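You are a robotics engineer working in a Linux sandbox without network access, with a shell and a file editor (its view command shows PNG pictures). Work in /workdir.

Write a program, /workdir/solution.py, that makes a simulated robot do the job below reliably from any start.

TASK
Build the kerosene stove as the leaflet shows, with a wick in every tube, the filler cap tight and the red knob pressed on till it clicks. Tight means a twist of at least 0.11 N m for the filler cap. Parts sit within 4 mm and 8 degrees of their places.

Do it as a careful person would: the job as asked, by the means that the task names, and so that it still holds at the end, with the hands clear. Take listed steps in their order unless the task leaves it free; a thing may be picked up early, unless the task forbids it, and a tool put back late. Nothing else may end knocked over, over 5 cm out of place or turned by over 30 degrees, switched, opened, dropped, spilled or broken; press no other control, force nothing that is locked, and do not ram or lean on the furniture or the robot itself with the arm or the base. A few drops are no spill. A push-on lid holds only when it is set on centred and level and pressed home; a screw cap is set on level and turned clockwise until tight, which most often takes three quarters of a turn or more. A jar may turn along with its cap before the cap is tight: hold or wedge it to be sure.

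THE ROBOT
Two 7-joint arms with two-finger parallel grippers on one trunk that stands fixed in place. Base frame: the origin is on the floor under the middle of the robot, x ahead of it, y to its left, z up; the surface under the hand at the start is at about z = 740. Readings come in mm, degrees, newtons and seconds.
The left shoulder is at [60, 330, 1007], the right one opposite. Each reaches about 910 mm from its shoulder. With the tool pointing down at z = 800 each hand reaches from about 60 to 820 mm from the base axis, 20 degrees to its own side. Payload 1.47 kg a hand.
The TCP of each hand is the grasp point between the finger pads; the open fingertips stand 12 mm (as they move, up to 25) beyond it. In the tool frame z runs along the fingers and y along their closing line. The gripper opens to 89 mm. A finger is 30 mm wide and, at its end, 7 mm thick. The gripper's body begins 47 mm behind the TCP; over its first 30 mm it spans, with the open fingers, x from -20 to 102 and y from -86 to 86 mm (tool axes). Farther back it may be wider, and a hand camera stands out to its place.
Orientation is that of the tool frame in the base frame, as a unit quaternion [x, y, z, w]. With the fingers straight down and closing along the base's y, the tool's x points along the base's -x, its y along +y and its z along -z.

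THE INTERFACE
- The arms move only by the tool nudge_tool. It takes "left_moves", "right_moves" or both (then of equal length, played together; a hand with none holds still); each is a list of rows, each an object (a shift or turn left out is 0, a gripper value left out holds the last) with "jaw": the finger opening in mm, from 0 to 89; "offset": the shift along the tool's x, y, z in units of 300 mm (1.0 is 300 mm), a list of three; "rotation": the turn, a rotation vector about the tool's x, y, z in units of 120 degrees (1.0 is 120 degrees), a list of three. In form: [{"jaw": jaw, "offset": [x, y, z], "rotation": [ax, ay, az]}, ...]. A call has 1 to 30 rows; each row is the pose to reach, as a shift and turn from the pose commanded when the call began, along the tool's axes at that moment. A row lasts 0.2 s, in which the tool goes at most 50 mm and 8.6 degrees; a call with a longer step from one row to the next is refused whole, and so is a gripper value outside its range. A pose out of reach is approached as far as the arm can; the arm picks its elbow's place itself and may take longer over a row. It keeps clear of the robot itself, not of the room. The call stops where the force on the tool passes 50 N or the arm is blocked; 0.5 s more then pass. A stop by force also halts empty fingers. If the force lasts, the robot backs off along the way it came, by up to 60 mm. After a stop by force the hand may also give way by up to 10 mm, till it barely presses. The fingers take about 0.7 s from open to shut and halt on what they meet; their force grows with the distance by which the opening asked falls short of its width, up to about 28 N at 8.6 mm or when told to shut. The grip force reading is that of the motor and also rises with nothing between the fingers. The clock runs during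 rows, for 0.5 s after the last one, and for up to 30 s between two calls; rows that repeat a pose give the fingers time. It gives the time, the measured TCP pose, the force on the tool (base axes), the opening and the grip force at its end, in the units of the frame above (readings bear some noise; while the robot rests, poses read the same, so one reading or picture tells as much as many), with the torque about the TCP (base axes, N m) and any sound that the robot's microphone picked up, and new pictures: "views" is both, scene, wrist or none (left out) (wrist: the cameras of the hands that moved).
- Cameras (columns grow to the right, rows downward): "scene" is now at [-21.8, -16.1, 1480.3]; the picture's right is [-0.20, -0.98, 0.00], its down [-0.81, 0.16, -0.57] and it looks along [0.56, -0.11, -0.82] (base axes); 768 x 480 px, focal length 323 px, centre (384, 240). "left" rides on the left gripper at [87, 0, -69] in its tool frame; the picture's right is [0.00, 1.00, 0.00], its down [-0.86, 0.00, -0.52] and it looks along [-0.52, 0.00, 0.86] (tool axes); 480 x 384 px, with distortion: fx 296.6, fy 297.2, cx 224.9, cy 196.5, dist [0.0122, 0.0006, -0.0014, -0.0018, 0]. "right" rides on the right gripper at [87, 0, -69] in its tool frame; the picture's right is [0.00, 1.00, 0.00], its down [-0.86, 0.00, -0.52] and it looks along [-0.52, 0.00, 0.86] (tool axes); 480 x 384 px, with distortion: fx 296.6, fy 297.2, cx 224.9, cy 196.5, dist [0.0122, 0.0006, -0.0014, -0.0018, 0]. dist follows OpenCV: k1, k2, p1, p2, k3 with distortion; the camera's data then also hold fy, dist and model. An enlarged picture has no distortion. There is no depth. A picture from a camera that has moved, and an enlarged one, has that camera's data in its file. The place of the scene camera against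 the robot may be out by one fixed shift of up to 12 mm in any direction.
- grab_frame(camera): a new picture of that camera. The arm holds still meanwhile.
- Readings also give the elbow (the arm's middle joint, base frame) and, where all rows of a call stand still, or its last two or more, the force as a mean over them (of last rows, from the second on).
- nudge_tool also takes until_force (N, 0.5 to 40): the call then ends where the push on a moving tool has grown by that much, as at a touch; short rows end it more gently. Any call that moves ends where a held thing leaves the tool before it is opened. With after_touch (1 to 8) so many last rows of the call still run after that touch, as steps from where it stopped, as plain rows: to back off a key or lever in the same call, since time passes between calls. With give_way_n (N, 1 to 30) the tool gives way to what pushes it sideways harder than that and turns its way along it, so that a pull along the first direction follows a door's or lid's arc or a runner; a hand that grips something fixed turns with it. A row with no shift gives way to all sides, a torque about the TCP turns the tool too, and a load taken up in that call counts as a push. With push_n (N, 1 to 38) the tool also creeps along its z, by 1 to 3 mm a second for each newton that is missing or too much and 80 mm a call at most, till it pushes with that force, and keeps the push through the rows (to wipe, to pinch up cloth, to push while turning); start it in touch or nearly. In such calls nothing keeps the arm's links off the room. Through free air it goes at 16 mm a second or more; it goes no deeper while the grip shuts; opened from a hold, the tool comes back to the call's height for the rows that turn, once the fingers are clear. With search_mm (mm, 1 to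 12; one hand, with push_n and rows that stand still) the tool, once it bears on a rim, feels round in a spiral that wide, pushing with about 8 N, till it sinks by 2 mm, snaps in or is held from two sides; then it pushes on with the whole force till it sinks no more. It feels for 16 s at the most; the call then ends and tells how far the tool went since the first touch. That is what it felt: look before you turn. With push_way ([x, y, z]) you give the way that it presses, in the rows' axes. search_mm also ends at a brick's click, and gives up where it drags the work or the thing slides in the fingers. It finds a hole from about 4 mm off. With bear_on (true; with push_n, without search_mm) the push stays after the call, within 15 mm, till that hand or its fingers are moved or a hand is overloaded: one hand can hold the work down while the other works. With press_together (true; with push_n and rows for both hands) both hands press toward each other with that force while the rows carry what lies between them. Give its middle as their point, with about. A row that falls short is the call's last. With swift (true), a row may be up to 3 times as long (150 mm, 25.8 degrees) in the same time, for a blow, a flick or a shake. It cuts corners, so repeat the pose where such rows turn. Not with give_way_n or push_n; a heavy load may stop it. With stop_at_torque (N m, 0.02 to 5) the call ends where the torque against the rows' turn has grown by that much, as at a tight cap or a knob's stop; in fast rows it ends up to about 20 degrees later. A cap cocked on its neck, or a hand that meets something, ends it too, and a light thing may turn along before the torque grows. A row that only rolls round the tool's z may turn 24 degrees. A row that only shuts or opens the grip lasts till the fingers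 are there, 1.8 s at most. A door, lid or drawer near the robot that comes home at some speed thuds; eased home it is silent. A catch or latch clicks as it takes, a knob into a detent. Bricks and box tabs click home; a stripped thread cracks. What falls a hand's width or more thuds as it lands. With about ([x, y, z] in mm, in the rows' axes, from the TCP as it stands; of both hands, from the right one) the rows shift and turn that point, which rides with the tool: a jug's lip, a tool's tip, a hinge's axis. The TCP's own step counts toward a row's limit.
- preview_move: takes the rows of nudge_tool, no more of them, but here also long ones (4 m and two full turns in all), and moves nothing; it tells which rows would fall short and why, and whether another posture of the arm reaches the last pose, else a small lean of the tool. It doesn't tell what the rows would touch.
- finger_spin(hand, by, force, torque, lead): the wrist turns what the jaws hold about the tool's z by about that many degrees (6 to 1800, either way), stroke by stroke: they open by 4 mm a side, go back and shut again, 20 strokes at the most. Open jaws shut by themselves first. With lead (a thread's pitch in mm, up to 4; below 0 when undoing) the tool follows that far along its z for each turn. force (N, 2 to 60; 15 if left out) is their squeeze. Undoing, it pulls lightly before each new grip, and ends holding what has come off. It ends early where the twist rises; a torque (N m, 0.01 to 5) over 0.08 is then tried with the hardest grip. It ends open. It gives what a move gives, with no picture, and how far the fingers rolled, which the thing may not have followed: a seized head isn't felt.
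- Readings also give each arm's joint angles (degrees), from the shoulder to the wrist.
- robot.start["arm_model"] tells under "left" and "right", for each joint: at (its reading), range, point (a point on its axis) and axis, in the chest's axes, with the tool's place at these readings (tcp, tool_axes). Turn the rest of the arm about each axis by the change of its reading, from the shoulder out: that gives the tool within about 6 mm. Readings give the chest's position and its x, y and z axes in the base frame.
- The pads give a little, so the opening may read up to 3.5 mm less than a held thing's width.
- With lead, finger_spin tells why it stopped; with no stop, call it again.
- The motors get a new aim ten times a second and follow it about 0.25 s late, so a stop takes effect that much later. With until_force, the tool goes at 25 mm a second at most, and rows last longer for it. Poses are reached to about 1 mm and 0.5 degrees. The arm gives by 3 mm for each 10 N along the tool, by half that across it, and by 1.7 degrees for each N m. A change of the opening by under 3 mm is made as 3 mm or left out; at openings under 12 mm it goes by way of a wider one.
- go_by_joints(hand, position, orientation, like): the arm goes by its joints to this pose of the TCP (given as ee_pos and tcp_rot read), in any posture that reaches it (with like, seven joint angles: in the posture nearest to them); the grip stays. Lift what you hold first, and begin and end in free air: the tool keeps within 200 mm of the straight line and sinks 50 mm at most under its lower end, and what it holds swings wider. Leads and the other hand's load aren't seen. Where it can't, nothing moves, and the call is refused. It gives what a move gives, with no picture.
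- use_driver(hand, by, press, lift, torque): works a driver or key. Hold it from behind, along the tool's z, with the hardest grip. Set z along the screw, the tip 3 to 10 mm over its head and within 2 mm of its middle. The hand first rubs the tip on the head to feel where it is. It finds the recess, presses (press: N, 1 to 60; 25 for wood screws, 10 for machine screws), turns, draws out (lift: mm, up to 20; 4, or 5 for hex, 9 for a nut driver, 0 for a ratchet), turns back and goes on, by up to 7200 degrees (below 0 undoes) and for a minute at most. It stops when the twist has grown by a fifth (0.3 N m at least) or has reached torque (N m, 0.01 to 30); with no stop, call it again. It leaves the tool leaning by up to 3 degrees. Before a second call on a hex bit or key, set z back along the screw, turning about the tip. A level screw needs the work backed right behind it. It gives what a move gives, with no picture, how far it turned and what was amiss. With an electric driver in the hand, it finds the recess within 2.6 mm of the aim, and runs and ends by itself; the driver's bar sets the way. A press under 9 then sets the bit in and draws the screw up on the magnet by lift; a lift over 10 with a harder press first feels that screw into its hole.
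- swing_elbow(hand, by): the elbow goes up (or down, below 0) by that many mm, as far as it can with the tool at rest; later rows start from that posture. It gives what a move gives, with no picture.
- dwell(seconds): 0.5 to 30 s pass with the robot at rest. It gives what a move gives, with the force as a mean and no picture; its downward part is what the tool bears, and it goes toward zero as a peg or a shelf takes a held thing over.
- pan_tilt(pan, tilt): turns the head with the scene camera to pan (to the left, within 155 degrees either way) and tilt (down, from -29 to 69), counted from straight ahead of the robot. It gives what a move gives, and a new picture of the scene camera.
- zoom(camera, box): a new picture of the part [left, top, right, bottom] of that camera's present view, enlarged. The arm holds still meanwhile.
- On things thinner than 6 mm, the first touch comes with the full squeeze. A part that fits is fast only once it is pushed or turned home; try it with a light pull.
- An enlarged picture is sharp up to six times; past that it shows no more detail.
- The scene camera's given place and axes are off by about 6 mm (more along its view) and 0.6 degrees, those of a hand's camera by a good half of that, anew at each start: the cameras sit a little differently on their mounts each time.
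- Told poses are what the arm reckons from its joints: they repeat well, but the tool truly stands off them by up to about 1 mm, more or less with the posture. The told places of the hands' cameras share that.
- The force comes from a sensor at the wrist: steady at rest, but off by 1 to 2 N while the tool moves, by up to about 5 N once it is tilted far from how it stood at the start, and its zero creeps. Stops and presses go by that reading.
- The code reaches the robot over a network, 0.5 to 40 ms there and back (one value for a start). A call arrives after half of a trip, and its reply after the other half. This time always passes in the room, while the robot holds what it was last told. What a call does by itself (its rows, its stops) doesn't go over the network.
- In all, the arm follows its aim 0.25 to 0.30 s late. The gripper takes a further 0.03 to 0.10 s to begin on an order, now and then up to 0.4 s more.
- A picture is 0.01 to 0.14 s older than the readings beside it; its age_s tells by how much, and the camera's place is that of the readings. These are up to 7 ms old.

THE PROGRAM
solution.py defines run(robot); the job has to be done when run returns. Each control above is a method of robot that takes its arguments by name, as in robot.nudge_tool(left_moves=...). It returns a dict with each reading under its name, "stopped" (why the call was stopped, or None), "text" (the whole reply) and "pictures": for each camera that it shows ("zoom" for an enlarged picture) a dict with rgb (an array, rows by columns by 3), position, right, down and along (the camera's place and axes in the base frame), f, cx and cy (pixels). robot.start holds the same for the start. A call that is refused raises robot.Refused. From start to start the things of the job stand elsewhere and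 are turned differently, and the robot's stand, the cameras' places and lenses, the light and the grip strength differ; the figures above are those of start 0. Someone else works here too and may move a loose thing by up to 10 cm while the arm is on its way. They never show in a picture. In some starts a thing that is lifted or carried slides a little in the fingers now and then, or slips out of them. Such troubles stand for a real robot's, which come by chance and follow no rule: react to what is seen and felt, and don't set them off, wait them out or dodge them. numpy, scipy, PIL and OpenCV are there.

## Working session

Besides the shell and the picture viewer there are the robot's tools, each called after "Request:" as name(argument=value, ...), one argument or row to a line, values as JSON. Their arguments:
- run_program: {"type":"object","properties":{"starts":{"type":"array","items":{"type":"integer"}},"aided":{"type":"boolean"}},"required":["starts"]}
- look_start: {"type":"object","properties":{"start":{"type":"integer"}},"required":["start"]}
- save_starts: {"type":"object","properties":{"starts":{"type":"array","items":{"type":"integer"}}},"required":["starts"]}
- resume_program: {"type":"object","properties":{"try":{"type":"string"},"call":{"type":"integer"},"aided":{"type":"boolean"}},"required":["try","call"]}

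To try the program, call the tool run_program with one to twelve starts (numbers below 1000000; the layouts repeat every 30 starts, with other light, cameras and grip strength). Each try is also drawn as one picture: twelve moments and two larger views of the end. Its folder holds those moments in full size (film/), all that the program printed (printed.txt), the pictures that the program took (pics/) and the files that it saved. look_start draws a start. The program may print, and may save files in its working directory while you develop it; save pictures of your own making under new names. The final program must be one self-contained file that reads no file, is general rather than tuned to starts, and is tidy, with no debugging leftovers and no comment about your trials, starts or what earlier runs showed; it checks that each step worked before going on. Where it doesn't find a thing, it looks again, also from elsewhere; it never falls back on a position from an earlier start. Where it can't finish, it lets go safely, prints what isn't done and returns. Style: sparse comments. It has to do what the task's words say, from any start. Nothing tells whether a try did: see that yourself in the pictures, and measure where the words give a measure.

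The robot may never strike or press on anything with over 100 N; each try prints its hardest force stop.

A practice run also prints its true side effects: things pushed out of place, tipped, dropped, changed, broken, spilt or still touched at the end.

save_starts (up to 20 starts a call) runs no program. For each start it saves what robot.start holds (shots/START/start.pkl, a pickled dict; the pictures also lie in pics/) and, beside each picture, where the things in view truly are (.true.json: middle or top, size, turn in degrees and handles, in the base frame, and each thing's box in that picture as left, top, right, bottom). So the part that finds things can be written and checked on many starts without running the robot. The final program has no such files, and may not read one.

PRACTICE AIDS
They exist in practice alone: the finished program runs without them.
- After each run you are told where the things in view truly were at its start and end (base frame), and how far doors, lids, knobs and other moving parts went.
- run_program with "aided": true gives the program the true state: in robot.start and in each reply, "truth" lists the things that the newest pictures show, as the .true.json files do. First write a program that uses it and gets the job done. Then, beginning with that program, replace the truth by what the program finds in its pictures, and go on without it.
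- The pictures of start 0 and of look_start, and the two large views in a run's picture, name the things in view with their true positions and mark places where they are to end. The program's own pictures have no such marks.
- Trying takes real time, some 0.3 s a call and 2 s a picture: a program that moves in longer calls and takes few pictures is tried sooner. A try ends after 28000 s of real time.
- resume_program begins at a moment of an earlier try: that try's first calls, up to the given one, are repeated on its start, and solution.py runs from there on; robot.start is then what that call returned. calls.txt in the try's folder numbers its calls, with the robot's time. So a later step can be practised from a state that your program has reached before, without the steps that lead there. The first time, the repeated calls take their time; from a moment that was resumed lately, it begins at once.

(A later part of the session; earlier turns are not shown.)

```bash
cd /workdir && cat src/40_arm.py src/50_bench.py
```

```text
# ---------------------------------------------------------------- arms

class Arm:
    WRIST_BACK, WRIST_ASIDE, UPPER, FORE = 247.0, 76.0, 297.7, 351.2
    NEAR, FAR = 160.0, 636.0
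    HOME_JOINTS = [-9, -36, 0, 118, 0, 97, 81]

    def __init__(self, robot, name):
        self.robot, self.name = robot, name
        self.side = 1 if name == 'left' else -1
        self.shoulder = np.array([60.0, 330.0 * self.side, 1007.0])
        self.reply = robot.start
        self.aim = self.pose
        self.home = shift(330, 370 * self.side, 1150) @ tool_down(-90 * self.side)
        self.load = self.grip = self.hold = None

    def read(self, key):
        return np.array(self.reply[f'{self.name}_{key}'], float)

    @property
    def pose(self):
        pose = shift(*self.read('ee_pos'))
        pose[:3, :3] = Rotation.from_quat(self.read('tcp_rot')).as_matrix()
        return pose

    @property
    def width(self):
        return float(self.read('width'))

    @property
    def empty(self):
        return self.width < 1.5

    def bearing(self, point):
        return np.degrees(np.arctan2(point[1] - self.shoulder[1], point[0] - self.shoulder[0]))

    def winding(self, pose):
        """Roll of the wrist, 0 to 360; the last joint's stops lie at both ends."""
        return (heading(pose) - self.bearing(pose[:3, 3])) % 360

    def wrist(self, pose):
        flange = carry(pose, [0, 0, -self.WRIST_BACK]) - self.shoulder
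        aside = flange - pose[:3, 2] * (flange @ pose[:3, 2])
        return flange - self.WRIST_ASIDE * aside / norm(aside)

    def links(self):
        """Points along the upper arm and the forearm."""
        elbow, wrist = self.read('elbow'), self.shoulder + self.wrist(self.pose)
        return np.vstack([np.linspace(self.shoulder, elbow, 6), np.linspace(elbow, wrist, 7)])

    def bend(self, pose):
        """Angle by which the tool points below the forearm's axis; near 0 the wrist may flip over."""
        wrist = self.wrist(pose)
        span = norm(wrist)
        at_wrist = np.arccos(min(1, (span ** 2 + self.FORE ** 2 - self.UPPER ** 2) / (2 * span * self.FORE)))
        pitch = np.arcsin(wrist[2] / span) - at_wrist - np.radians(12.7)
        return np.degrees(np.arcsin(pose[:3, 2] @ np.r_[wrist[:2] / norm(wrist[:2]) * np.sin(pitch), -np.cos(pitch)]))

    def slack(self, pose):
        """How far inside the arm's reach a pose lies."""
        span = norm(self.wrist(pose))
        if not self.NEAR < span < self.FAR:
            return min(self.FAR - span, span - self.NEAR)
        return min(self.FAR - span, span - self.NEAR, 3 * (160 - abs(self.winding(pose) - 180)), 3 * self.bend(pose))

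    def within_reach(self, pose):
        for _ in range(4):
            wrist = self.wrist(pose)
            excess = norm(wrist) - np.clip(norm(wrist), self.NEAR, self.FAR)
            if not excess:
                break
            pose = shift(*polar(-excess, self.bearing(pose[:3, 3]))) @ pose
        return pose

    def between(self, a, b, fractions):
        """Poses on the way from a to b that keep within reach, and the wrist bent and off its stops."""
        lean_a, lean_b = (turn(z=-heading(p)) @ shift(*-p[:3, 3]) @ p for p in (a, b))
        swing = turn_of(inverse(lean_a) @ lean_b)
        wind_a, wind_b = self.winding(a), self.winding(b)
        least_bend, poses = min(25, self.bend(a), self.bend(b)), []
        for s in fractions:
            point = a[:3, 3] + s * (b[:3, 3] - a[:3, 3])
            yaw = self.bearing(point) + wind_a + s * (wind_b - wind_a)
            pose = shift(*point) @ turn(z=yaw) @ lean_a @ turn(*s * swing)
            if 0.001 < s < 0.999:
                lack = max(0, least_bend - self.bend(pose))
                pose = shift(*point) @ turn(*polar(lack, self.bearing(point) + 90)) @ shift(*-point) @ pose
                pose = self.within_reach(pose)
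            poses.append(pose)
        return poses

    def glide(self, a, b, speed=45.0, ramp=2):
        """Rows of an eased move."""
        marks = np.linspace(0, 1, 25)
        probe = self.between(a, b, marks)
        cost = np.cumsum([0] + [row_count(p, q, speed) for p, q in zip(probe, probe[1:])])
        count = int(np.ceil(cost[-1])) + ramp
        middle = np.arange(count) + 0.5
        steps = np.minimum(1, np.minimum(middle, count - middle) / max(ramp, 0.5))
        poses = [a]
        for pose in self.between(a, b, np.interp(np.cumsum(steps) / steps.sum() * cost[-1], cost, marks)):
            last, parts = poses[-1], int(row_count(poses[-1], pose, 45) / 1.08) + 1
            step = inverse(last) @ pose
            poses += [last @ motion(np.r_[step[:3, 3], turn_of(step)] * (i + 1) / parts) for i in range(parts)]
        return poses[1:]

    def rows(self, poses, jaw=None):
        rows, swing = [], np.zeros(3)
        for pose in poses:
            step = inverse(self.aim) @ pose
            short = turn_of(step)
            swing = min(short, short * (1 - 360 / max(norm(short), 1e-6)), key=lambda way: norm(way - swing))
            rows.append({'offset': (step[:3, 3] / 300).tolist(), 'rotation': (swing / 120).tolist()})
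        return rows if jaw is None else [{**row, 'jaw': float(jaw)} for row in rows]

    def play(self, poses, jaw=None, **options):
        """Runs through the poses; gives the reason for a stop, or None."""
        while poses:
            count = 1
            while count < min(30, len(poses)) and norm(turn_of(inverse(self.aim) @ poses[count])) < 170:
                count += 1
            part, poses = poses[:count], poses[count:]
            self.reply = self.robot.nudge_tool(**{f'{self.name}_moves': self.rows(part, jaw)}, **options)
            self.aim = part[-1]
            self.say(f'play{count}')  #DEV
            stop = self.reply['stopped'] or ('out of reach' if 'out of reach' in self.reply['text'] else None)
            if stop or 'push_n' in options:
                self.aim = self.pose
            if self.load and self.empty:
                part, self.load = self.load, None
                part.pose = self.pose @ self.hold
                raise Trouble(f'the {part.kind.name} slipped out of the fingers')
            if stop:
                return stop
        return None

    def settle(self):
        """Corrects the commanded pose where a stop has left it unknown."""
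        goal = self.aim
        for _ in range(3):
            miss = inverse(goal) @ self.pose
            if norm(miss[:3, 3]) < 1.5 and norm(turn_of(miss)) < 0.8:
                return
            log('   settle', miss[:3, 3], turn_of(miss))  #DEV
            self.aim = self.pose
            if self.feel(goal):
                break
        if norm(self.pose[:3, 3] - goal[:3, 3]) > 3:
            self.aim = self.pose
            raise Trouble(f'the {self.name} hand did not reach its place')

    def move(self, *goals, jaw=None, speed=45.0, rest=2):
        poses = []
        for a, b in zip((self.aim,) + goals, goals):
            poses += self.glide(a, b, speed)
        stop = self.play(poses + [goals[-1]] * rest, jaw)
        if stop:
            raise Trouble(stop)
        self.settle()

    def feel(self, goal, speed=4.0, force=4.0):
        """A slow move that ends at a touch; tells whether it did."""
        self.play(self.glide(self.aim, goal, speed, 1) + [goal], until_force=force)
        return bool(self.reply['stopped'])

    def jaws(self, opening):
        self.play([self.aim] * 3, opening)
        return self.width

    def can_follow(self, *goals):
        marks = np.linspace(0, 1, 30 // len(goals) + 1)[1:]
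        poses = [pose for a, b in zip((self.aim,) + goals, goals) for pose in self.between(a, b, marks)]
        text = self.robot.preview_move(**{f'{self.name}_moves': self.rows(poses)})['text']
        log('   preview', text[:300])  #DEV
        return 'every row is in reach' in text

    @property
    def twisted(self):
        joints = self.read('joint angles')
        return abs(joints[2]) > 55 or abs(joints[4]) > 110 or joints[5] < 0

    def untwist(self):
        """Goes home by the joints, into a posture with the elbow up."""
        self.reply = self.robot.go_by_joints(
            hand=self.name, position=self.home[:3, 3].tolist(), like=self.HOME_JOINTS,
            orientation=Rotation.from_matrix(self.home[:3, :3]).as_quat().tolist())
        self.aim = self.pose
        self.say('untwist')  #DEV

    def raise_elbow(self):
        wrist = self.wrist(self.aim)
        span = norm(wrist)
        along = (span ** 2 + self.UPPER ** 2 - self.FORE ** 2) / (2 * span)
        across = np.sqrt(max(self.UPPER ** 2 - along ** 2, 0))
        top = self.shoulder[2] + (along * wrist[2] + across * norm(wrist[:2])) / span
        sag = top - self.read('elbow')[2]
        if sag > 20:
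            with contextlib.suppress(self.robot.Refused):
                self.reply = self.robot.swing_elbow(hand=self.name, by=float(sag))
            self.say(f'elbow {sag:.0f}')  #DEV

    def say(self, tag):  #DEV
        L, h = self.reply, self.name  #DEV
        extra = [l for l in L['text'].split('\n') if not l.startswith(('time', 'left_', 'right_', 'chest', 'head', 'left joints', 'right joints'))]  #DEV
        log('   ', tag, 't', L['time'], h[0], L[h + '_ee_pos'], 'y%.0f l%.0f' % (heading(self.pose), 180 - lean(self.pose)), 'F', L[h + '_ft_force'], 'Tz', L[h + '_ft_torque'][2], 'w', L[h + '_width'], 'q', [int(q) for q in L[h + '_joint angles']], 'b%.0f' % self.bend(self.pose), 'e', (self.pose - self.aim)[:3, 3].round(1), extra or '')  #DEV

# ---------------------------------------------------------------- the workplace

MIDDLE = np.array([520.0, 0.0, TABLE])


class Obstacles:
    def __init__(self, things, boards):
        self.points = np.vstack([np.zeros((0, 3))] + [thing.cloud for thing in things])
        self.boards = boards

    def gap(self, arm, pose, width):
        """Room around the hand and the forearm, up to 25. The ground is known well and counts as farther."""
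        middle, half = hand_boxes(round(width))
        ground = (carry(pose, middle)[:, 2] - half @ np.abs(pose[2, :3])).min() - TABLE
        if ground < BOARD - TABLE + 8:
            ground = min(ground, hand_distance(pose, width, self.boards))
        points = self.points[np.abs(self.points[:, :2] - pose[:2, 3]).max(1) < 550]
        gap = min(3 * (ground - 1), hand_distance(pose, width, points))
        wrist = arm.wrist(pose)
        forearm = arm.shoulder + np.outer([1, 0.87, 0.74], wrist)
        points = points[points[:, 2] > forearm[:, 2].min() - LINK_RADIUS - 25]
        return min(gap, norm(points[:, None] - forearm).min(initial=100) - LINK_RADIUS)

    def carrying_gap(self, arm, pose, width):
        gap = self.gap(arm, pose, width)
        if arm.load:
            kind, held = arm.load.kind, pose @ arm.hold
            local = carry(inverse(held), self.points)
            near = (norm(local[:, :2]) < kind.radius + 25) & (np.abs(local[:, 2] - kind.height / 2) < kind.height / 2 + 25)
            gap = min(gap, kind.shape.distance(local[near]).min(initial=25), kind.shape.lowest(held) - BOARD)
        return gap


class Bench:
    """The table as the cameras have shown it, and the ways over it."""

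    def __init__(self, robot):
        self.robot = robot
        self.arms = [Arm(robot, 'left'), Arm(robot, 'right')]
        self.cameras = {name: Camera(name, robot.start['pictures'][name], arm)
                        for name, arm in zip(('left', 'right', 'scene'), self.arms + [None])}
        self.tank = None
        self.fixtures, self.loose, self.fitted = [], [], []
        self.boards, self.ground, self.bounds = np.zeros((0, 3)), np.zeros((0, 4)), np.zeros((1, 3))
        self.detours = itertools.cycle([(0, 300, 0), (130, 250, 40), (-60, 400, -35)])

    def parts(self):
        for part in self.fitted:
            part.pose = self.tank.pose @ part.seat
        return [self.tank] * (self.tank is not None) + self.fitted + self.loose

    def things(self, *without):
        """All that stands on the table."""
        return [thing for thing in self.parts() + self.fixtures if thing not in without]

    def obstacles(self, *without):
        return Obstacles(self.things(*without), self.boards)

    def around(self, point, *without):
        """What may hide something at that point."""
        for arm in self.arms:
            if arm.load:
                arm.load.pose = arm.pose @ arm.hold
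        things = self.things() + [arm.load for arm in self.arms if arm.load]
        return [thing for thing in things if thing not in without and norm(thing.pose[:2, 3] - point[:2]) < 260]

    def missing(self, kind):
        known = self.loose + self.fitted + [arm.load for arm in self.arms if arm.load]
        return kind.count - sum(part.kind is kind for part in known)

    def clearings(self, part):
        """Some free and flat spots amid the work, to set a part down on; the handiest first."""
        outside = (self.ground[:, :2] @ self.bounds[:, :2].T + self.bounds[:, 2]).max(1)
        size = part.kind.span if lean(part.pose) > 45 else part.kind.radius
        spots = self.ground[(self.ground[:, 3] > min(size + 15, 60)) & (outside < 20)]
        room = cKDTree(self.obstacles(part).points[:, :2]).query(spots[:, :2])[0]
        worth = np.minimum(room, 120) + np.minimum(spots[:, 3], 60) - 0.25 * norm(spots[:, :2] - (430, 0))
        chosen = []
        for i in np.argsort(-worth):
            if room[i] > size + 20 and all(norm(spots[i, :3] - spot) > 100 for spot in chosen):
                chosen.append(spots[i, :3])
        return chosen[:4]

    # -- ways

    def travel(self, arm, goal, jaw=None):
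        """Up, across and down, as low as leaves room."""
        obstacles, start, width = self.obstacles(), arm.aim, max(arm.width, jaw or 0)
        ends = [(pose[:3, 3], obstacles.carrying_gap(arm, pose, width) - 1) for pose in (start, goal)]

        def clear(a, b):
            steps = int(norm(a[:3, 3] - b[:3, 3]) / 20 + norm(turn_of(inverse(a) @ b)) / 10) + 2
            return all(obstacles.carrying_gap(arm, pose, width)
                       > min([18] + [gap + 0.1 * norm(pose[:2, 3] - end[:2]) for end, gap in ends])
                       for pose in arm.between(a, b, np.linspace(0, 1, steps)))

        def exits(pose, height, sideways):
            """The free ways from a pose up to that height."""
            def raised(low, back=0):
                return arm.within_reach(shift(*polar(-back, arm.bearing(low[:3, 3])), height - low[2, 3]) @ low)

            ways = [[pose, raised(pose)]] + [[pose, raised(pose), raised(pose, 80)]] * sideways
            asides = [shift(*polar(110, angle)) @ pose for angle in range(0, 360, 45) if sideways]
            ways += [[pose, aside, raised(aside)] for aside in asides if arm.slack(aside) > 5]
            return [way for way in ways if all(clear(a, b) for a, b in zip(way, way[1:]))]

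        for sideways, height in itertools.product((False, True), np.arange(max(start[2, 3], goal[2, 3]), 1250, 20)):
            for up, down in itertools.product(exits(start, height, sideways), exits(goal, height, sideways)):
                if clear(up[-1], down[-1]):
                    log(f'  travel {arm.name} at {height:.0f} {len(up)} {len(down)} to', goal[:3, 3])  #DEV
                    way = up + down[::-1]
                    arm.move(*[b for a, b in zip(way, way[1:]) if not np.allclose(a, b, atol=0.001)] or [goal], jaw=jaw)
                    return arm.raise_elbow()
        raise Trouble(f'there is no free way for the {arm.name} hand')

    def park(self, arm):
        if not np.allclose(arm.aim, arm.home, rtol=0.01, atol=0.05):
            try:
                self.travel(arm, arm.home)
            except Trouble:
                if arm.aim[2, 3] < 1020:
                    raise
                return arm.untwist()
        if np.abs(arm.read('joint angles') - arm.HOME_JOINTS).max() > 30:
            arm.untwist()

    def ready(self, arm):
        """Gives this arm the room and a good posture."""
        self.park(self.arms[arm.side > 0])
        if arm.twisted:
            self.park(arm)

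    def hover_to_see(self, arm, point, distance, winding):
        """Brings the hand's camera over a point, with the wrist rolled about so far; tells whether it could."""
        options = []
        for wind, tilt, aside, more in itertools.product(range(25, 340, 10), range(-10, 50, 10), (10, 18, 26, 34), (0, 60)):
            axes = tool_down(arm.bearing(point) + wind * arm.side, tilt)
            eye = point - (distance + more) * (axes @ turn(y=-aside))[:3, 2]
            pose = shift(*eye - carry(axes, self.cameras[arm.name].mount[:3, 3])) @ axes
            if pose[2, 3] > 1040 and arm.slack(pose) > 10:
                options.append((abs(wind - winding) + 0.7 * abs(tilt) + 0.5 * abs(aside - 26) + 0.2 * more, pose))
        obstacles = self.obstacles()
        for _, pose in sorted(options, key=lambda option: option[0]):
            if obstacles.carrying_gap(arm, pose, arm.width) > 20:
                self.ready(arm)
                with contextlib.suppress(Trouble):
                    self.travel(arm, pose)
                    return True
                break
        return False

    # -- looking

    def look(self, name, point=None, radius=0):
        """A list with one new view of the point, or of all that the camera sees; empty if it is out of sight."""
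        camera = self.cameras[name]
        box = [0, 0, *camera.size.tolist()] if point is None else camera.box(point, radius)
        if box is None:
            return []
        picture = self.robot.zoom(camera=name, box=box)['pictures']['zoom']
        view = View(picture, camera, [(arm.pose, arm.width) for arm in self.arms],
                    np.vstack([arm.links() for arm in self.arms]))
        note_view(view, picture)  #DEV
        return [view]

    def look_over_table(self):
        for arm in self.arms:
            self.park(arm)
        return [view for x in (380, 660) for y in (-340, 0, 340) for view in self.look('scene', [x, y, 780], 190)]

    def look_round(self, point, radius):
        """Close views of a point from all sides."""
        arm, views = self.arms[int(point[1] < 0)], []
        for winding in (70, 180, 290):
            if self.hover_to_see(arm, point, 410, winding):
                views += self.look(arm.name, point, radius)
        self.park(arm)
        return views + self.look('scene', point, radius)

    def fly_over(self, middle):
        """The hands' views of the table and closer ones of its middle, each time from other places."""
        ahead, aside, roll = next(self.detours)
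        middle, views, close = middle + 70 * UP, [], []
        for arm in self.arms:
            views += self.look(arm.name)
            board = middle + [ahead, aside * arm.side, -50]
            for point, distance, winding in ((board, 450, 230), (middle, 370, 290), (middle, 370, 180),
                                             (middle, 370, 70), (board, 450, 80)):
                if self.hover_to_see(arm, point, distance, winding + roll):
                    views += self.look(arm.name)
                    close += self.look(arm.name, point, 125) if point is middle else []
            self.park(arm)
        return views, close

    def stove(self):
        """The tank with those fitted parts that show clear edges, and those parts."""
        shape = TANK
        parts = [part for part in self.fitted if part.kind.name in ('red knob', 'filler cap', 'heat shield')]
        for part in parts:
            shape += part.shape.moved(*part.seat[:3, 3])
        if any(part.kind.name == 'outer sleeve' for part in self.fitted):
            shape += tube(57, 71, 160)
        return shape, parts

    def find_tank(self, views):
        shape, parts = self.stove()
        if self.tank:
            pose = self.tank.pose
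            fit = Fit(shape, pose, pose, [3, 3, 0, 0, 0, 1.5], nearest_views(views, self.tank.middle, 2),
                      [part for part in self.fitted if part not in parts])
            if fit.search().refine().quality() > 0.45:
                self.tank.pose = fit.pose
                return
        guesses = standing_guesses(replace(STOVE, shape=shape), Area(views, (200, -550), (950, 550), 3), [])
        found = detect(1, guesses, views, [])
        if not found:
            raise Trouble('the tank is not to be seen')
        self.tank = Part(STOVE, shift(*found[0].pose[:2, 3], TABLE) @ turn(z=heading(found[0].pose)))

    def calibrate(self, close, scene):
        """Takes the cameras' mounting errors from the tank, which all of them see."""
        pose = self.tank.pose
        singles = [Fit(TANK, pose, pose, [9, 9, 0, 0, 0, 1], [view]).search(8) for view in close]
        singles = [single for single in singles if single.quality() > 0.4]
        if len({single.views[0].camera for single in singles}) < 2 or len(singles) < 4:
            raise Trouble('the hands do not see the tank')
        pose = pose @ motion(np.mean([single.change for single in singles], 0))
        fit = Fit(TANK, pose, pose @ shift(z=80), [6, 6, 0, 0, 0, 1], [single.views[0] for single in singles])
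        for view, single in zip(fit.views, singles):
            found, meant = (carry(p, 80 * UP) for p in (single.pose, pose))
            fit.slips[view] = (view.project(found) - view.project(meant)) / view.scale(meant)
        fit.refine((4, 4, 3, 2, 1.5), True)
        axes, camera = fit.pose @ shift(z=80), self.cameras['scene']
        seen = Fit(TANK, fit.pose, axes, [15, 15, 0, 0, 0, 1], scene).search(8)
        camera.error = inverse(camera.mount) @ fit.pose @ inverse(seen.pose) @ camera.mount @ camera.error
        seen = Fit(TANK, fit.pose, axes, [0] * 6, scene).refine((4, 3, 2, 1.5, 1.5), True)
        log('calibrated', fit.pose[:3, 3], heading(fit.pose), fit.quality(), seen.quality(), [c.error[:3, 3] for c in self.cameras.values()])  #DEV
        if min(fit.quality(), seen.quality()) < 0.45:
            raise Trouble('the cameras do not agree on the tank')
        self.tank.pose = fit.pose

    def get_bearings(self):
        """The first look at the table."""
        self.tank, self.fixtures, self.loose = None, [], []
        for camera in self.cameras.values():
            camera.error = np.eye(4)
        scene, whole = self.look_over_table(), self.look('scene')
        balance(self.cameras['scene'], whole, MIDDLE)
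        try:
            self.find_tank(scene)
        except Trouble:
            views = self.fly_over(MIDDLE)[0]
            for arm in self.arms:
                balance(self.cameras[arm.name], views, MIDDLE)
            self.find_tank(scene + views)
        self.fixtures = find_leaflet(whole + scene, self.tank.pose[:3, 3])
        views, close = self.fly_over(self.tank.pose[:3, 3])
        self.calibrate(close, scene)
        for camera in self.cameras.values():
            balance(camera, scene + views, self.tank.pose[:3, 3])
        self.map_ground(scene + views)
        self.find_parts(scene + views, wary=False)
        if any(self.missing(kind) for kind in KINDS.values()):
            self.survey(KINDS.values())
        self.bounds = ConvexHull(np.vstack([self.tank.cloud] + [part.middle for part in self.loose])[:, :2]).equations

    def survey(self, needed, spot=None):
        """Looks for the parts anew, first near a spot, then all over while a needed one is missing."""
        for round_ in range(3):
            views = self.look_over_table()
            self.find_tank(views)
            if spot is not None and not round_:
                views += self.look_round(spot, 150)
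            else:
                wide, close = self.fly_over(self.tank.pose[:3, 3])
                self.map_ground(views + wide)
                views += wide + close
            self.find_parts(views, wary=True)
            if not any(self.missing(kind) for kind in needed):
                return

    def table(self, views):
        x, y = self.tank.pose[:2, 3]
        return Area(views, (x - 330, y - 680), (x + 420, y + 680))

    def map_ground(self, views):
        """Notes where the boards lie, and for the bare places how far the next thing or edge is."""
        area, ground = self.table(views), []
        for paint, z in ((BARE, TABLE), (WOOD, BOARD)):
            mask = cv2.morphologyEx(np.uint8(area.paint(paint, z) > 0.45), cv2.MORPH_OPEN, np.ones((3, 3)))
            margin = area.step * cv2.distanceTransform(np.pad(mask, 1), cv2.DIST_L2, 3)[1:-1, 1:-1]
            ground.append(np.dstack([area.xy, 0 * margin + z, margin])[::5, ::5].reshape(-1, 4))
        spots = area.xy[::2, ::2][cv2.dilate(mask, None)[::2, ::2] > 0]
        self.boards, self.ground = np.c_[spots, np.full(len(spots), BOARD)], np.vstack(ground)

    def still_there(self, part, views):
        others = self.around(part.middle, part)
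        fit = Fit(part.shape, part.pose, part.axes, [2, 2, 1.5, 1, 1, 0], nearest_views(views, part.middle, 3, others), others)
        return fit.search(4).refine().quality() > 0.28 or fit.seen < 25

    def guesses(self, kind, table, strays):
        if not strays:
            return list(itertools.islice(standing_guesses(kind, table, self.parts()), 60))
        stove = Area(table.views, self.tank.pose[:2, 3] - 130, self.tank.pose[:2, 3] + 130)
        guesses = (stray_guesses(kind, table, TABLE + 9 * np.arange(4))
                   + stray_guesses(kind, stove, TABLE + 9 * np.arange(4, 20)))
        return sorted(guesses, key=lambda guess: -guess[0])

    def find_parts(self, views, wary):
        """Keeps the loose parts that are still there and adds the missing ones. Those in doubt get a closer look."""
        self.loose = [part for part in self.loose if self.still_there(part, views)]
        note_bench(self, views)  #DEV
        table = self.table(views)
        for strays, kind in itertools.product((False, True), KINDS.values()):
            guesses = self.guesses(kind, table, strays) if self.missing(kind) else []
            for _ in range(3):
                others = [thing for thing in self.things() if thing.shape is not kind.holder]
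                found = detect(self.missing(kind), guesses, views, others)
                for part in found:
                    guesses = [guess for guess in guesses if not guess[1].clashes([part])]
                    if part.in_holder:
                        self.note_holder(part)
                    if part.in_holder or not (wary or strays or kind.tumbles) or self.confirm(part):
                        self.loose.append(part)
                        if not part.in_holder: log('  ', part.kind.name, part.middle, 'lean %.1f' % lean(part.pose), 'axis', part.pose[:3, 2])  #DEV
                if not found or not self.missing(kind):
                    break

    def note_holder(self, part):
        self.fixtures = [thing for thing in self.fixtures if norm(thing.pose[:2, 3] - part.pose[:2, 3]) > 15]
        self.fixtures.append(Thing(part.kind.holder, part.pose))

    def confirm(self, part):
        views = self.look_round(part.middle, 25 + part.kind.span)
        dump('close', dict(kind=part.kind.name, pose=part.pose, stray=part.stray, views=[(v.number, v.pose, v.play) for v in views], others=[(name_of(o.shape), o.pose) for o in self.things()]))  #DEV
        quality = recognise(part, views, self.things())
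        log(f'   examined {part.kind.name} q {quality:.2f}', part.middle)  #DEV
        return quality > 0.36

    def refit(self, part, arm):
        """Measures a loose part from close by."""
        kind, middle, before = part.kind, part.middle, part.pose
        views = self.look(arm.name, middle, 25 + kind.span) + self.look('scene', middle, 45 + kind.span)
        others, tipping, spin = self.around(middle, part), max(0.6 * part.tipping, 0.5), 1.5 * bool(kind.period)
        doubt = [2.5, 2.5, 0.5 if part.in_holder else 2, tipping, tipping, spin]
        fit = Fit(kind.shape, part.pose, part.axes, doubt, views, others).search().refine()
        part.pose = fit.pose
        flat = part.flat()
        if norm(turn_of(inverse(flat) @ part.pose)) < 0.7 * part.tipping and norm(flat[:3, 3] - part.pose[:3, 3]) < 6:
            axes = shift(*carry(flat, kind.height / 2 * UP))
            level = Fit(kind.shape, flat, axes, [1.5, 1.5, 0.2, 0.1, 0.1, 2 if 45 < lean(flat) < 135 else spin], views, others)
            fit = level if level.search(3).refine().quality() > fit.quality() - 0.1 else fit
        note_fit('refit', fit, before)  #DEV
        if fit.quality() < 0.35:
            part.pose = before
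            raise Trouble(f'the {kind.name} is not where it was')
        part.pose = fit.pose

    def sight(self, arm, point, radius):
        """Follows the tank, and gives new views of the point that agree with it."""
        views, (shape, parts), followed = [], self.stove(), False
        for view in self.look(arm.name, point, radius) + self.look('scene', point, radius + 20):
            others = self.around(point, self.tank, *parts)
            fit = Fit(shape, self.tank.pose, shift(*point), [2, 2, 1.5, 0, 0, 0.6], [view], others)
            sure = fit.search(4).refine().quality() > 0.4 and fit.seen > 60
            note_fit('tank', fit, self.tank.pose)  #DEV
            if sure and view.camera.arm:
                self.tank.pose = shift(z=TABLE - fit.pose[2, 3]) @ fit.pose
            if sure:
                view.told, view.play = self.tank.pose @ inverse(fit.pose) @ view.told, 0.0005
            if sure or view.camera.arm:
                views.append(view)
            followed |= sure
        if not followed:
            raise Trouble('the tank is not where it was')
        return views
```

```bash
cd /workdir && cat src/30_things.py
```

```text
# ---------------------------------------------------------------- the parts

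# Paints: ranges of redness, yellowness and lightness.
GREEN = (-3, -0.18), (-1, 1), (-3, 1)
RED = (0.55, 4), (-1, 0.5), (-1.2, 2)
BRASS = (0.02, 0.5), (0.48, 4), (-1.1, 2)
BROWN = (0.34, 0.8), (0.1, 1.2), (-2.2, -0.3)
WOOD = (0.16, 0.42), (0.12, 0.5), (-0.9, 1)
PALE = (-0.05, 0.19), (-0.15, 0.15), (-0.7, 1)
GREY = (-0.08, 0.18), (-0.2, 0.17), (-1.4, -0.25)
DARK = (-0.14, 0.4), (-0.5, 0.5), (-4, -0.42)
NEUTRAL = (-0.1, 0.19), (-0.2, 0.17), (-1.6, 1)
BARE = (-0.08, 0.08), (-0.12, 0.12), (-0.8, 0.4)

STEEP = 46, -46, 53, -53, 60, -60, 75, -75, 90, -90


@dataclass(frozen=True)
class Grip:
    """The fingers close on the axis, or on a wall at the offset, and reach from top down to level."""
    width: float
    level: float
    top: float
    offset: float = 0.0
    cost: float = 0.0
    tilts = 0, 12, -12, 22, -22, 31, -31, 39, -39, 46, -46

    def pose(self, tilt, side=1):
        """The tool in the part's frame, with the pads centred on the gripped stretch."""
        bite, slope = self.top - self.level, np.tan(np.radians(abs(tilt))) + 1e-9
        across = max(min(31 * np.cos(np.radians(tilt)), bite / slope) - bite * slope, 0) / 2
        way = 1 if tilt >= 0 else -1
        return (shift(way * across, side * self.offset, self.level) @ tool_down(0, tilt)
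                @ shift(way * 15.5, 0, -fingertip(self.width)))


@dataclass(frozen=True)
class FlankGrip:
    """For a lying part: the leading corner of the pads stands at level and only so far beyond the axis."""
    width: float
    level: float
    beyond: float
    cost: float = 20.0
    tilts: tuple = (31, -31, 39, -39) + STEEP
    offset = 0.0

    def pose(self, tilt, side=1):
        way = np.sign(tilt)
        return (shift(-way * self.beyond, 0, self.level) @ tool_down(0, tilt)
                @ shift(-way * 15.5, 0, -fingertip(self.width)))


@dataclass(eq=False)
class Kind:
    """A sort of part. Its marks (paint, weight, radius, heights) are rings of colour around its axis.
    Above its seat it is lined up at the hovers, meets its guide at entry and may be let go below guided.
    The telltale shows at one end only; a reversible part has two like ends."""
    name: str
    shape: Shape
    paint: tuple
    marks: tuple
    grips: tuple = ()
    hovers: tuple = ()
    entry: float = 0.0
    guided: float = 0.0
    count: int = 1
    holder: Shape = None
    telltale: Shape = None
    reversible: bool = False
    tipping: float = 0.0
    period: int = 0

    def radius(self):
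        return max(np.hypot(x, y) + r for x, y, r, *_ in self.shape.tubes)

    def height(self):
        return max(row[5] for row in self.shape.tubes)

    @property
    def span(self):
        return max(self.radius, self.height / 2)

    @property
    def flip(self):
        return shift(z=self.height) @ turn(y=180)

    @property
    def may_lie(self):
        return self.reversible or self.telltale is not None

    @property
    def tumbles(self):
        """So small that it may be found any way up."""
        return bool(self.span < 20)

    def rest(self, tip=0, angle=0):
        """The pose on a floor at the origin, tipped over toward that angle."""
        pose = turn(z=angle) @ turn(y=tip) @ shift(z=-self.height / 2)
        return shift(z=-self.shape.lowest(pose)) @ pose


STOVE = Kind('tank', TANK, GREEN, ((GREEN, 1, 88, (50,)), (GREEN, -0.5, 45, (66,)), (GREEN, -0.3, 130, (45,))),
             period=360)
KINDS = {kind.name: kind for kind in (
    Kind('heat shield', SHIELD, GREEN, ((GREEN, 1, 70, (40, 70, 100)), (GREEN, -0.5, 95, (70,))),
         (Grip(3.7, 101, 115, 72.3),), (138, 45), 8, 4, reversible=True, tipping=4),
    Kind('pot ring', RING, DARK, ((DARK, 1, 85, (7,)), (DARK, -0.6, 42, (7,)), (DARK, -0.4, 122, (7,))),
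         (Grip(4.6, 4.5, 15, 67.5),), (28,), 13, 4, tipping=1, period=120),
    Kind('outer sleeve', OUTER, DARK, ((DARK, 1, 54, (25, 55, 85)), (DARK, -0.8, 80, (30, 80))),
         (Grip(4.5, 82, 100, 56.7),), (130, 72), 8, 4, reversible=True, tipping=5),
    Kind('inner sleeve', INNER, DARK, ((DARK, 1, 26, (20, 45, 75)), (DARK, -0.8, 50, (20, 70))),
         (Grip(63, 60, 85), Grip(7, 68, 85, 29, 25), FlankGrip(63, 72, 10)), (70,), 8, 4, reversible=True, tipping=9),
    Kind('flame spreader', SPREADER, GREY, ((GREY, 1, 24, (14,)), (GREY, -0.8, 47, (12,))),
         (Grip(17.7, 13, 25),), (23,), 8, 4, tipping=5),
    Kind('leg', LEG, NEUTRAL, ((BROWN, 0.5, 9, (15, 28)), (GREY, 0.5, 0, (65, 90, 115))),
         (Grip(14, 103, 125), FlankGrip(14, 85, 4.5), FlankGrip(14, 112, 4.5, 28)), (45,), 30, 16,
         count=3, holder=LEG_HOLDER, telltale=LEG_PIN),
    Kind('wick', WICK, NEUTRAL, ((BROWN, 0.6, 9, (10, 18)), (PALE, 0.4, 0, (40, 52))),
         (Grip(10, 36, 53), FlankGrip(10, 45, 2.5), FlankGrip(10, 35, 2.5, 25)), (45,), 30, 21,
         count=10, holder=WICK_HOLDER, reversible=True),
    Kind('red knob', KNOB, RED, ((RED, 1, 6, (12,)), (RED, -0.5, 24, (12,))),
         (Grip(27, 6, 21), Grip(27, 11, 21, cost=10), FlankGrip(27, 18, 10), FlankGrip(27, 25, 10, 25, STEEP),
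          FlankGrip(27, 25, 6, 35, STEEP[4:])),
         (26,), 11, 4, telltale=KNOB_HOLE, tipping=14),
    Kind('filler cap', CAP, BRASS, ((BRASS, 1, 8, (9,)), (BRASS, -0.8, 26, (9,))),
         (Grip(30, 4, 16), Grip(30, 8, 16, cost=15), FlankGrip(30, 18, 12),
          FlankGrip(30, 22, 7, 35, STEEP[4:])),
         (19,), 4, 2.5, telltale=CAP_HOLE, tipping=14))}


@dataclass(eq=False)
class Thing:
    shape: Shape
    pose: np.ndarray

    @property
    def cloud(self):
        return carry(self.pose, self.shape.cloud)

    def hides(self, points, eye):
        back = inverse(self.pose)
        return self.shape.hides(carry(back, points), carry(back, eye))

    def distance(self, points):
        return self.shape.distance(carry(inverse(self.pose), points))


class Leaflet(Thing):
    def distance(self, points):
        x, y, z = carry(inverse(self.pose), points).T
        return np.max([0.5 * z - 0.87 * x - 6, np.abs(y) - 212, x - 300], 0)


class Part(Thing):
    """A stray part does not stand as it was laid out. A fitted one has a seat in the tank's frame."""

    def __init__(self, kind, pose, in_holder=False, stray=False):
        super().__init__(kind.shape, pose)
        self.kind, self.in_holder, self.stray, self.seat = kind, in_holder, stray, None

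    @property
    def axes(self):
        return self.pose @ shift(z=self.kind.height / 2)

    @property
    def middle(self):
        return self.axes[:3, 3]

    @property
    def tipping(self):
        """How far its lean is in doubt."""
        return 0.5 if self.in_holder else max(self.kind.tipping, 9 * self.stray)

    def clashes(self, things):
        """Tells whether it takes up the room of one of the things."""
        kind, cloud = self.kind, self.cloud
        hull = Thing(tube(kind.radius, 0, kind.height), self.pose)
        things = [thing for thing in things if norm(thing.pose[:2, 3] - self.middle[:2]) < 300]
        peers = [thing for thing in things if isinstance(thing, Part) and abs(thing.kind.radius - kind.radius) < 6]
        return (any(np.mean(thing.distance(cloud) < -1) > 0.15 for thing in things)
                or any(hull.distance([peer.middle])[0] < 3 for peer in peers))

    def flat(self):
        """The nearest pose in which it rests flat on the table or a board."""
        hinge, angle = np.cross(UP, self.pose[:3, 2]), lean(self.pose)
        hinge *= (90 * round(angle / 90) - angle) / (norm(hinge) + 1e-9)
        pose = shift(*self.middle) @ turn(*hinge) @ shift(*-self.middle) @ self.pose
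        lowest = self.shape.lowest(pose)
        return shift(z=min(TABLE - lowest, BOARD - lowest, key=abs)) @ pose


# ---------------------------------------------------------------- finding things

class Area:
    """A rectangle of the table as a grid, and the views that show it."""

    def __init__(self, views, low, high, step=2.0):
        self.views, self.step = views, step
        self.xy = np.stack(np.meshgrid(*(np.arange(a, b, step) for a, b in zip(low, high)), indexing='ij'), -1)

    def flatten(self, view, image, z):
        """A view's map as it lies on the level plane at that height."""
        corner = np.array([[0, self.step, self.xy[0, 0, 0]], [self.step, 0, self.xy[0, 0, 1]], [0, 0, z], [0, 0, 1]])
        lens = np.array([[view.f, 0, view.centre[0]], [0, view.f, view.centre[1]], [0, 0, 1]])
        return cv2.warpPerspective(image, lens @ inverse(view.pose)[:3] @ corner, self.xy.shape[1::-1],
                                   flags=cv2.INTER_LINEAR | cv2.WARP_INVERSE_MAP)

    def paint(self, paint, z):
        """The share of the views in which each point at that height shows the paint."""
        total = np.zeros(self.xy.shape, np.float32)
        for view in self.views:
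            total += self.flatten(view, view.painted(paint), z)
        return total[..., 0] / (total[..., 1] + 75)

    def grains(self, heights):
        """The edges on which the views agree at each height."""
        totals = np.zeros((len(heights),) + self.xy.shape[:2] + (3,), np.float32)
        for view in self.views:
            weight = np.float32(min(view.scale(np.r_[self.xy.mean((0, 1)), TABLE]), 1.5) ** 2 / 255)
            for total, z in zip(totals, heights):
                free = weight * cv2.erode(self.flatten(view, view.free, z), None)[..., None]
                total[..., :2] += free * grain_of(self.flatten(view, view.blurred(0.8), z), 1.0)
                total[..., 2:] += free
        return totals[..., :2] / (totals[..., 2:] + 0.5)

    def gather(self, image, points, values=1.0):
        """At each place, the mean of a map at these offsets from it, times the values."""
        reach = int(np.abs(points).max() / self.step) + 4
        cells = np.arange(-reach, reach + 1) * self.step
        along_x, along_y = (np.maximum(1 - np.abs(cells - points[:, i, None]) / self.step, 0) for i in (0, 1))
        return cv2.filter2D(image, -1, np.float32((along_x.T * values) @ along_y / len(points)))

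    def likeness(self, marks):
        score = 0
        for paint, weight, radius, heights in marks:
            found = sum(self.paint(paint, TABLE + 5 + z) for z in heights) / len(heights)
            found = cv2.GaussianBlur(found, (0, 0), (1 + 0.03 * radius) / self.step)
            score = score + weight * self.gather(found, circle(0, 0, radius, 0, 12 + 2 * radius)[0])
        return score

    def outlined(self, grain, points, tangents):
        """At each place, how well the edges follow an outline."""
        tx, ty = tangents[:, 0], tangents[:, 1]
        return self.gather(grain[..., 0], points, tx * tx - ty * ty) - self.gather(grain[..., 1], points, 2 * tx * ty)

    def peaks(self, score, apart):
        score = score.copy()
        while score.max() > 0.1:
            cell = np.unravel_index(score.argmax(), score.shape)
            yield float(score[cell]), cell
            score[norm(self.xy - self.xy[cell]) < apart] = 0


def standing_guesses(kind, area, others):
    """Likely parts by their colours, as they stand on the table or in holders."""
    score = area.likeness(kind.marks)
    for other in others:
        if not kind.tumbles or other.kind is STOVE:
            score[norm(area.xy - other.middle[:2]) < other.kind.radius + 0.6 * kind.radius] = 0
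    floor = BOARD if kind.holder else TABLE + 5 * (kind.tipping > 0)
    for likeness, cell in area.peaks(score, 8 + kind.radius):
        yield likeness, Part(kind, shift(*area.xy[cell], floor), in_holder=kind.holder is not None)


def stray_guesses(kind, area, floors):
    """Likely parts by their outline from above, standing or lying on any of the floors."""
    radius, half = kind.radius, kind.height / 2
    rim, level = max(row[2:] for row in kind.shape.rims)
    ways = {level: [(kind.rest(), *circle(0, 0, rim, 0, 48))]}
    if kind.may_lie:
        sides = [segment((-half, y, 0), (half, y, 0), 30) for y in (-radius, radius)]
        ends = [segment((x, -radius, 0), (x, radius, 0), int(30 * radius / half)) for x in (-half, half)]
        beyond = [(points + (half + 12) * np.sign(points[:, :1]) * [1, 0, 0], tangents[:, [1, 0, 2]])
                  for points, tangents in (segment((-15, y, 0), (15, y, 0), 8) for y in (-radius, radius))]
        lines = [np.vstack(rows) for rows in zip(*sides, *ends, *beyond)]
        ways[radius] = [(kind.rest(90, angle), *(carry(turn(z=angle), rows) for rows in lines))
                        for angle in np.arange(0, 180, min(15, 220 / half))]
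    best, poses = np.zeros(area.xy.shape[:2], np.float32), []
    which = np.zeros(best.shape, int)
    for level, rests in ways.items():
        for floor, grain in zip(floors, area.grains(floors + level)):
            grain = cv2.GaussianBlur(grain, (0, 0), (0.5 + 0.06 * radius) / area.step)
            tint = area.paint(kind.paint, floor + level)
            for rest, points, tangents in rests:
                score = area.outlined(grain, points, tangents) * (0.3 + area.gather(tint, 0.6 * points))
                which[score > best], best = len(poses), np.maximum(best, score)
                poses.append(shift(z=floor) @ rest)
    return [(likeness, Part(kind, shift(*area.xy[cell]) @ poses[which[cell]], stray=True))
            for likeness, cell in itertools.islice(area.peaks(best, 5 + 0.6 * kind.span), 40)]


def best_turn(shape, pose, views, others, period):
    """The pose turned about its own axis, and shifted a little, to where the pictures support it best."""
    changes = np.array([[x, y, 0, 0, 0, 0] for x in range(-9, 10, 3) for y in range(-9, 10, 3)], float)
    options = []
    for angle in range(0, period, 4):
        fit = Fit(shape, pose @ turn(z=angle), pose, [0] * 6, views, others)
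        support = sum((o.support(changes, 3.5 * o.scale) for o in fit.outlines(6.0)), np.zeros(len(changes)))
        fit.change = changes[support.argmax()]
        options.append((support.max(), fit.pose))
    return max(options, key=lambda option: option[0])[1]


def nearest_views(views, point, count, others=()):
    def worth(view):
        hidden = view.robot_hides(point[None])[0] or any(other.hides(point[None], view.eye)[0] for other in others)
        return view.scale(point) * view.covers(view.project(point), 0) * (1 - 0.7 * hidden)

    return [view for view in sorted(views, key=worth, reverse=True)[:count] if worth(view) > 0]


def telltale_support(kind, fit):
    """Above 0 where the telltale shows, below 0 where it should and does not."""
    if kind.telltale is None:
        return 0.0
    sign = Fit(kind.telltale, fit.pose, fit.axes, [0] * 6, fit.views, fit.others)
    sign.slips = fit.slips
    return sign.quality(2.5) - 0.3 * sign.seen / (sign.seen + 10)


def recognise(part, views, others):
    """Moves a guessed part to its best fit in the views and gives the quality of that."""
    kind, poses = part.kind, [part.pose]
    others = [other for other in others if norm(other.pose[:2, 3] - part.middle[:2]) < 260]
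    views = nearest_views(views, part.middle, 5, others)
    if kind.period:
        poses = [best_turn(kind.shape, part.pose, views[:2], others, kind.period)]
    elif kind.tumbles:
        poses += [shift(*part.middle) @ turn(z=angle) @ turn(y=tip) @ shift(z=-kind.height / 2)
                  for tip, angle in [(0, 0), (180, 0)] + [(90, angle) for angle in range(0, 360, 30)]]
    elif kind.telltale and not part.in_holder:
        poses.append(part.pose @ kind.flip)
    stray, tipping = 2.5 + 0.05 * kind.radius, part.tipping
    doubt = [stray, stray, (4 + 0.05 * kind.span * part.stray) if tipping > 0.5 else 1, tipping, tipping, 2 * bool(kind.period)]
    shape = kind.shape + kind.holder if part.in_holder else kind.shape
    fits = [Fit(shape, pose, pose @ shift(z=kind.height / 2), doubt, views, others).search().refine() for pose in poses]
    worths = [fit.quality() + 0.5 * telltale_support(kind, fit) for fit in fits]
    fit = fits[np.argmax(worths)]
    if len(fits) > 1: log('   ways', sorted([(round(w, 2), round(f.quality(), 2), round(lean(f.pose))) for w, f in zip(worths, fits)])[::-1][:5])  #DEV
    part.pose = fit.pose @ kind.flip if kind.reversible and lean(fit.pose) > 90 else fit.pose
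    if part.in_holder:
        bare = Fit(kind.shape, fit.pose, fit.axes, [0] * 6, views, others + [Thing(kind.holder, fit.pose)])
        bare.slips = fit.slips
        return min(fit.quality(), bare.quality() + 0.1)
    return fit.quality()


def detect(count, guesses, views, others):
    """The best fitting of the guessed parts that take up no room of the others."""
    tried, found = [], []
    for likeness, part in itertools.islice((guess for guess in guesses if not guess[1].clashes(others)), count + 14):
        if len(found) == count and min(worth for worth, _, other in tried if other in found) > likeness + 0.7:
            break
        quality = recognise(part, views, others)
        tried.append((quality + likeness, quality, part))
        found = []
        for worth, quality, part in sorted(tried, key=lambda row: -row[0]):
            if len(found) < count and (quality > 0.42 or quality > 0.3 and worth > 0.8) and not part.clashes(others + found):
                found.append(part)
    if tried: log(part.kind.name, [(round(w - q, 2), round(q, 2)) for w, q, _ in tried])  #DEV
    return found


def find_leaflet(views, tank):
    """The leaflet stands behind the work, facing the robot."""
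    fits = []
    for x, y in itertools.product(range(140, 400, 80), range(-360, 460, 80)):
        pose = shift(tank[0] + x, tank[1] + y, TABLE)
        fits.append(Fit(LEAFLET, pose, pose, [30, 30, 0, 0, 0, 6], views[:1]).search(7, 300))
    fits = sorted(fits, key=Fit.quality)[-3:]
    fits = [Fit(LEAFLET, fit.pose, fit.pose, [6, 6, 1, 0, 0.5, 1.5], views).search(5) for fit in fits]
    best = max(fits, key=Fit.quality)
    log('leaflet', best.pose[:2, 3], round(heading(best.pose)), round(best.quality(), 2))  #DEV
    return [Leaflet(LEAFLET_BULK, best.pose)] if best.quality() > 0.25 else []
```

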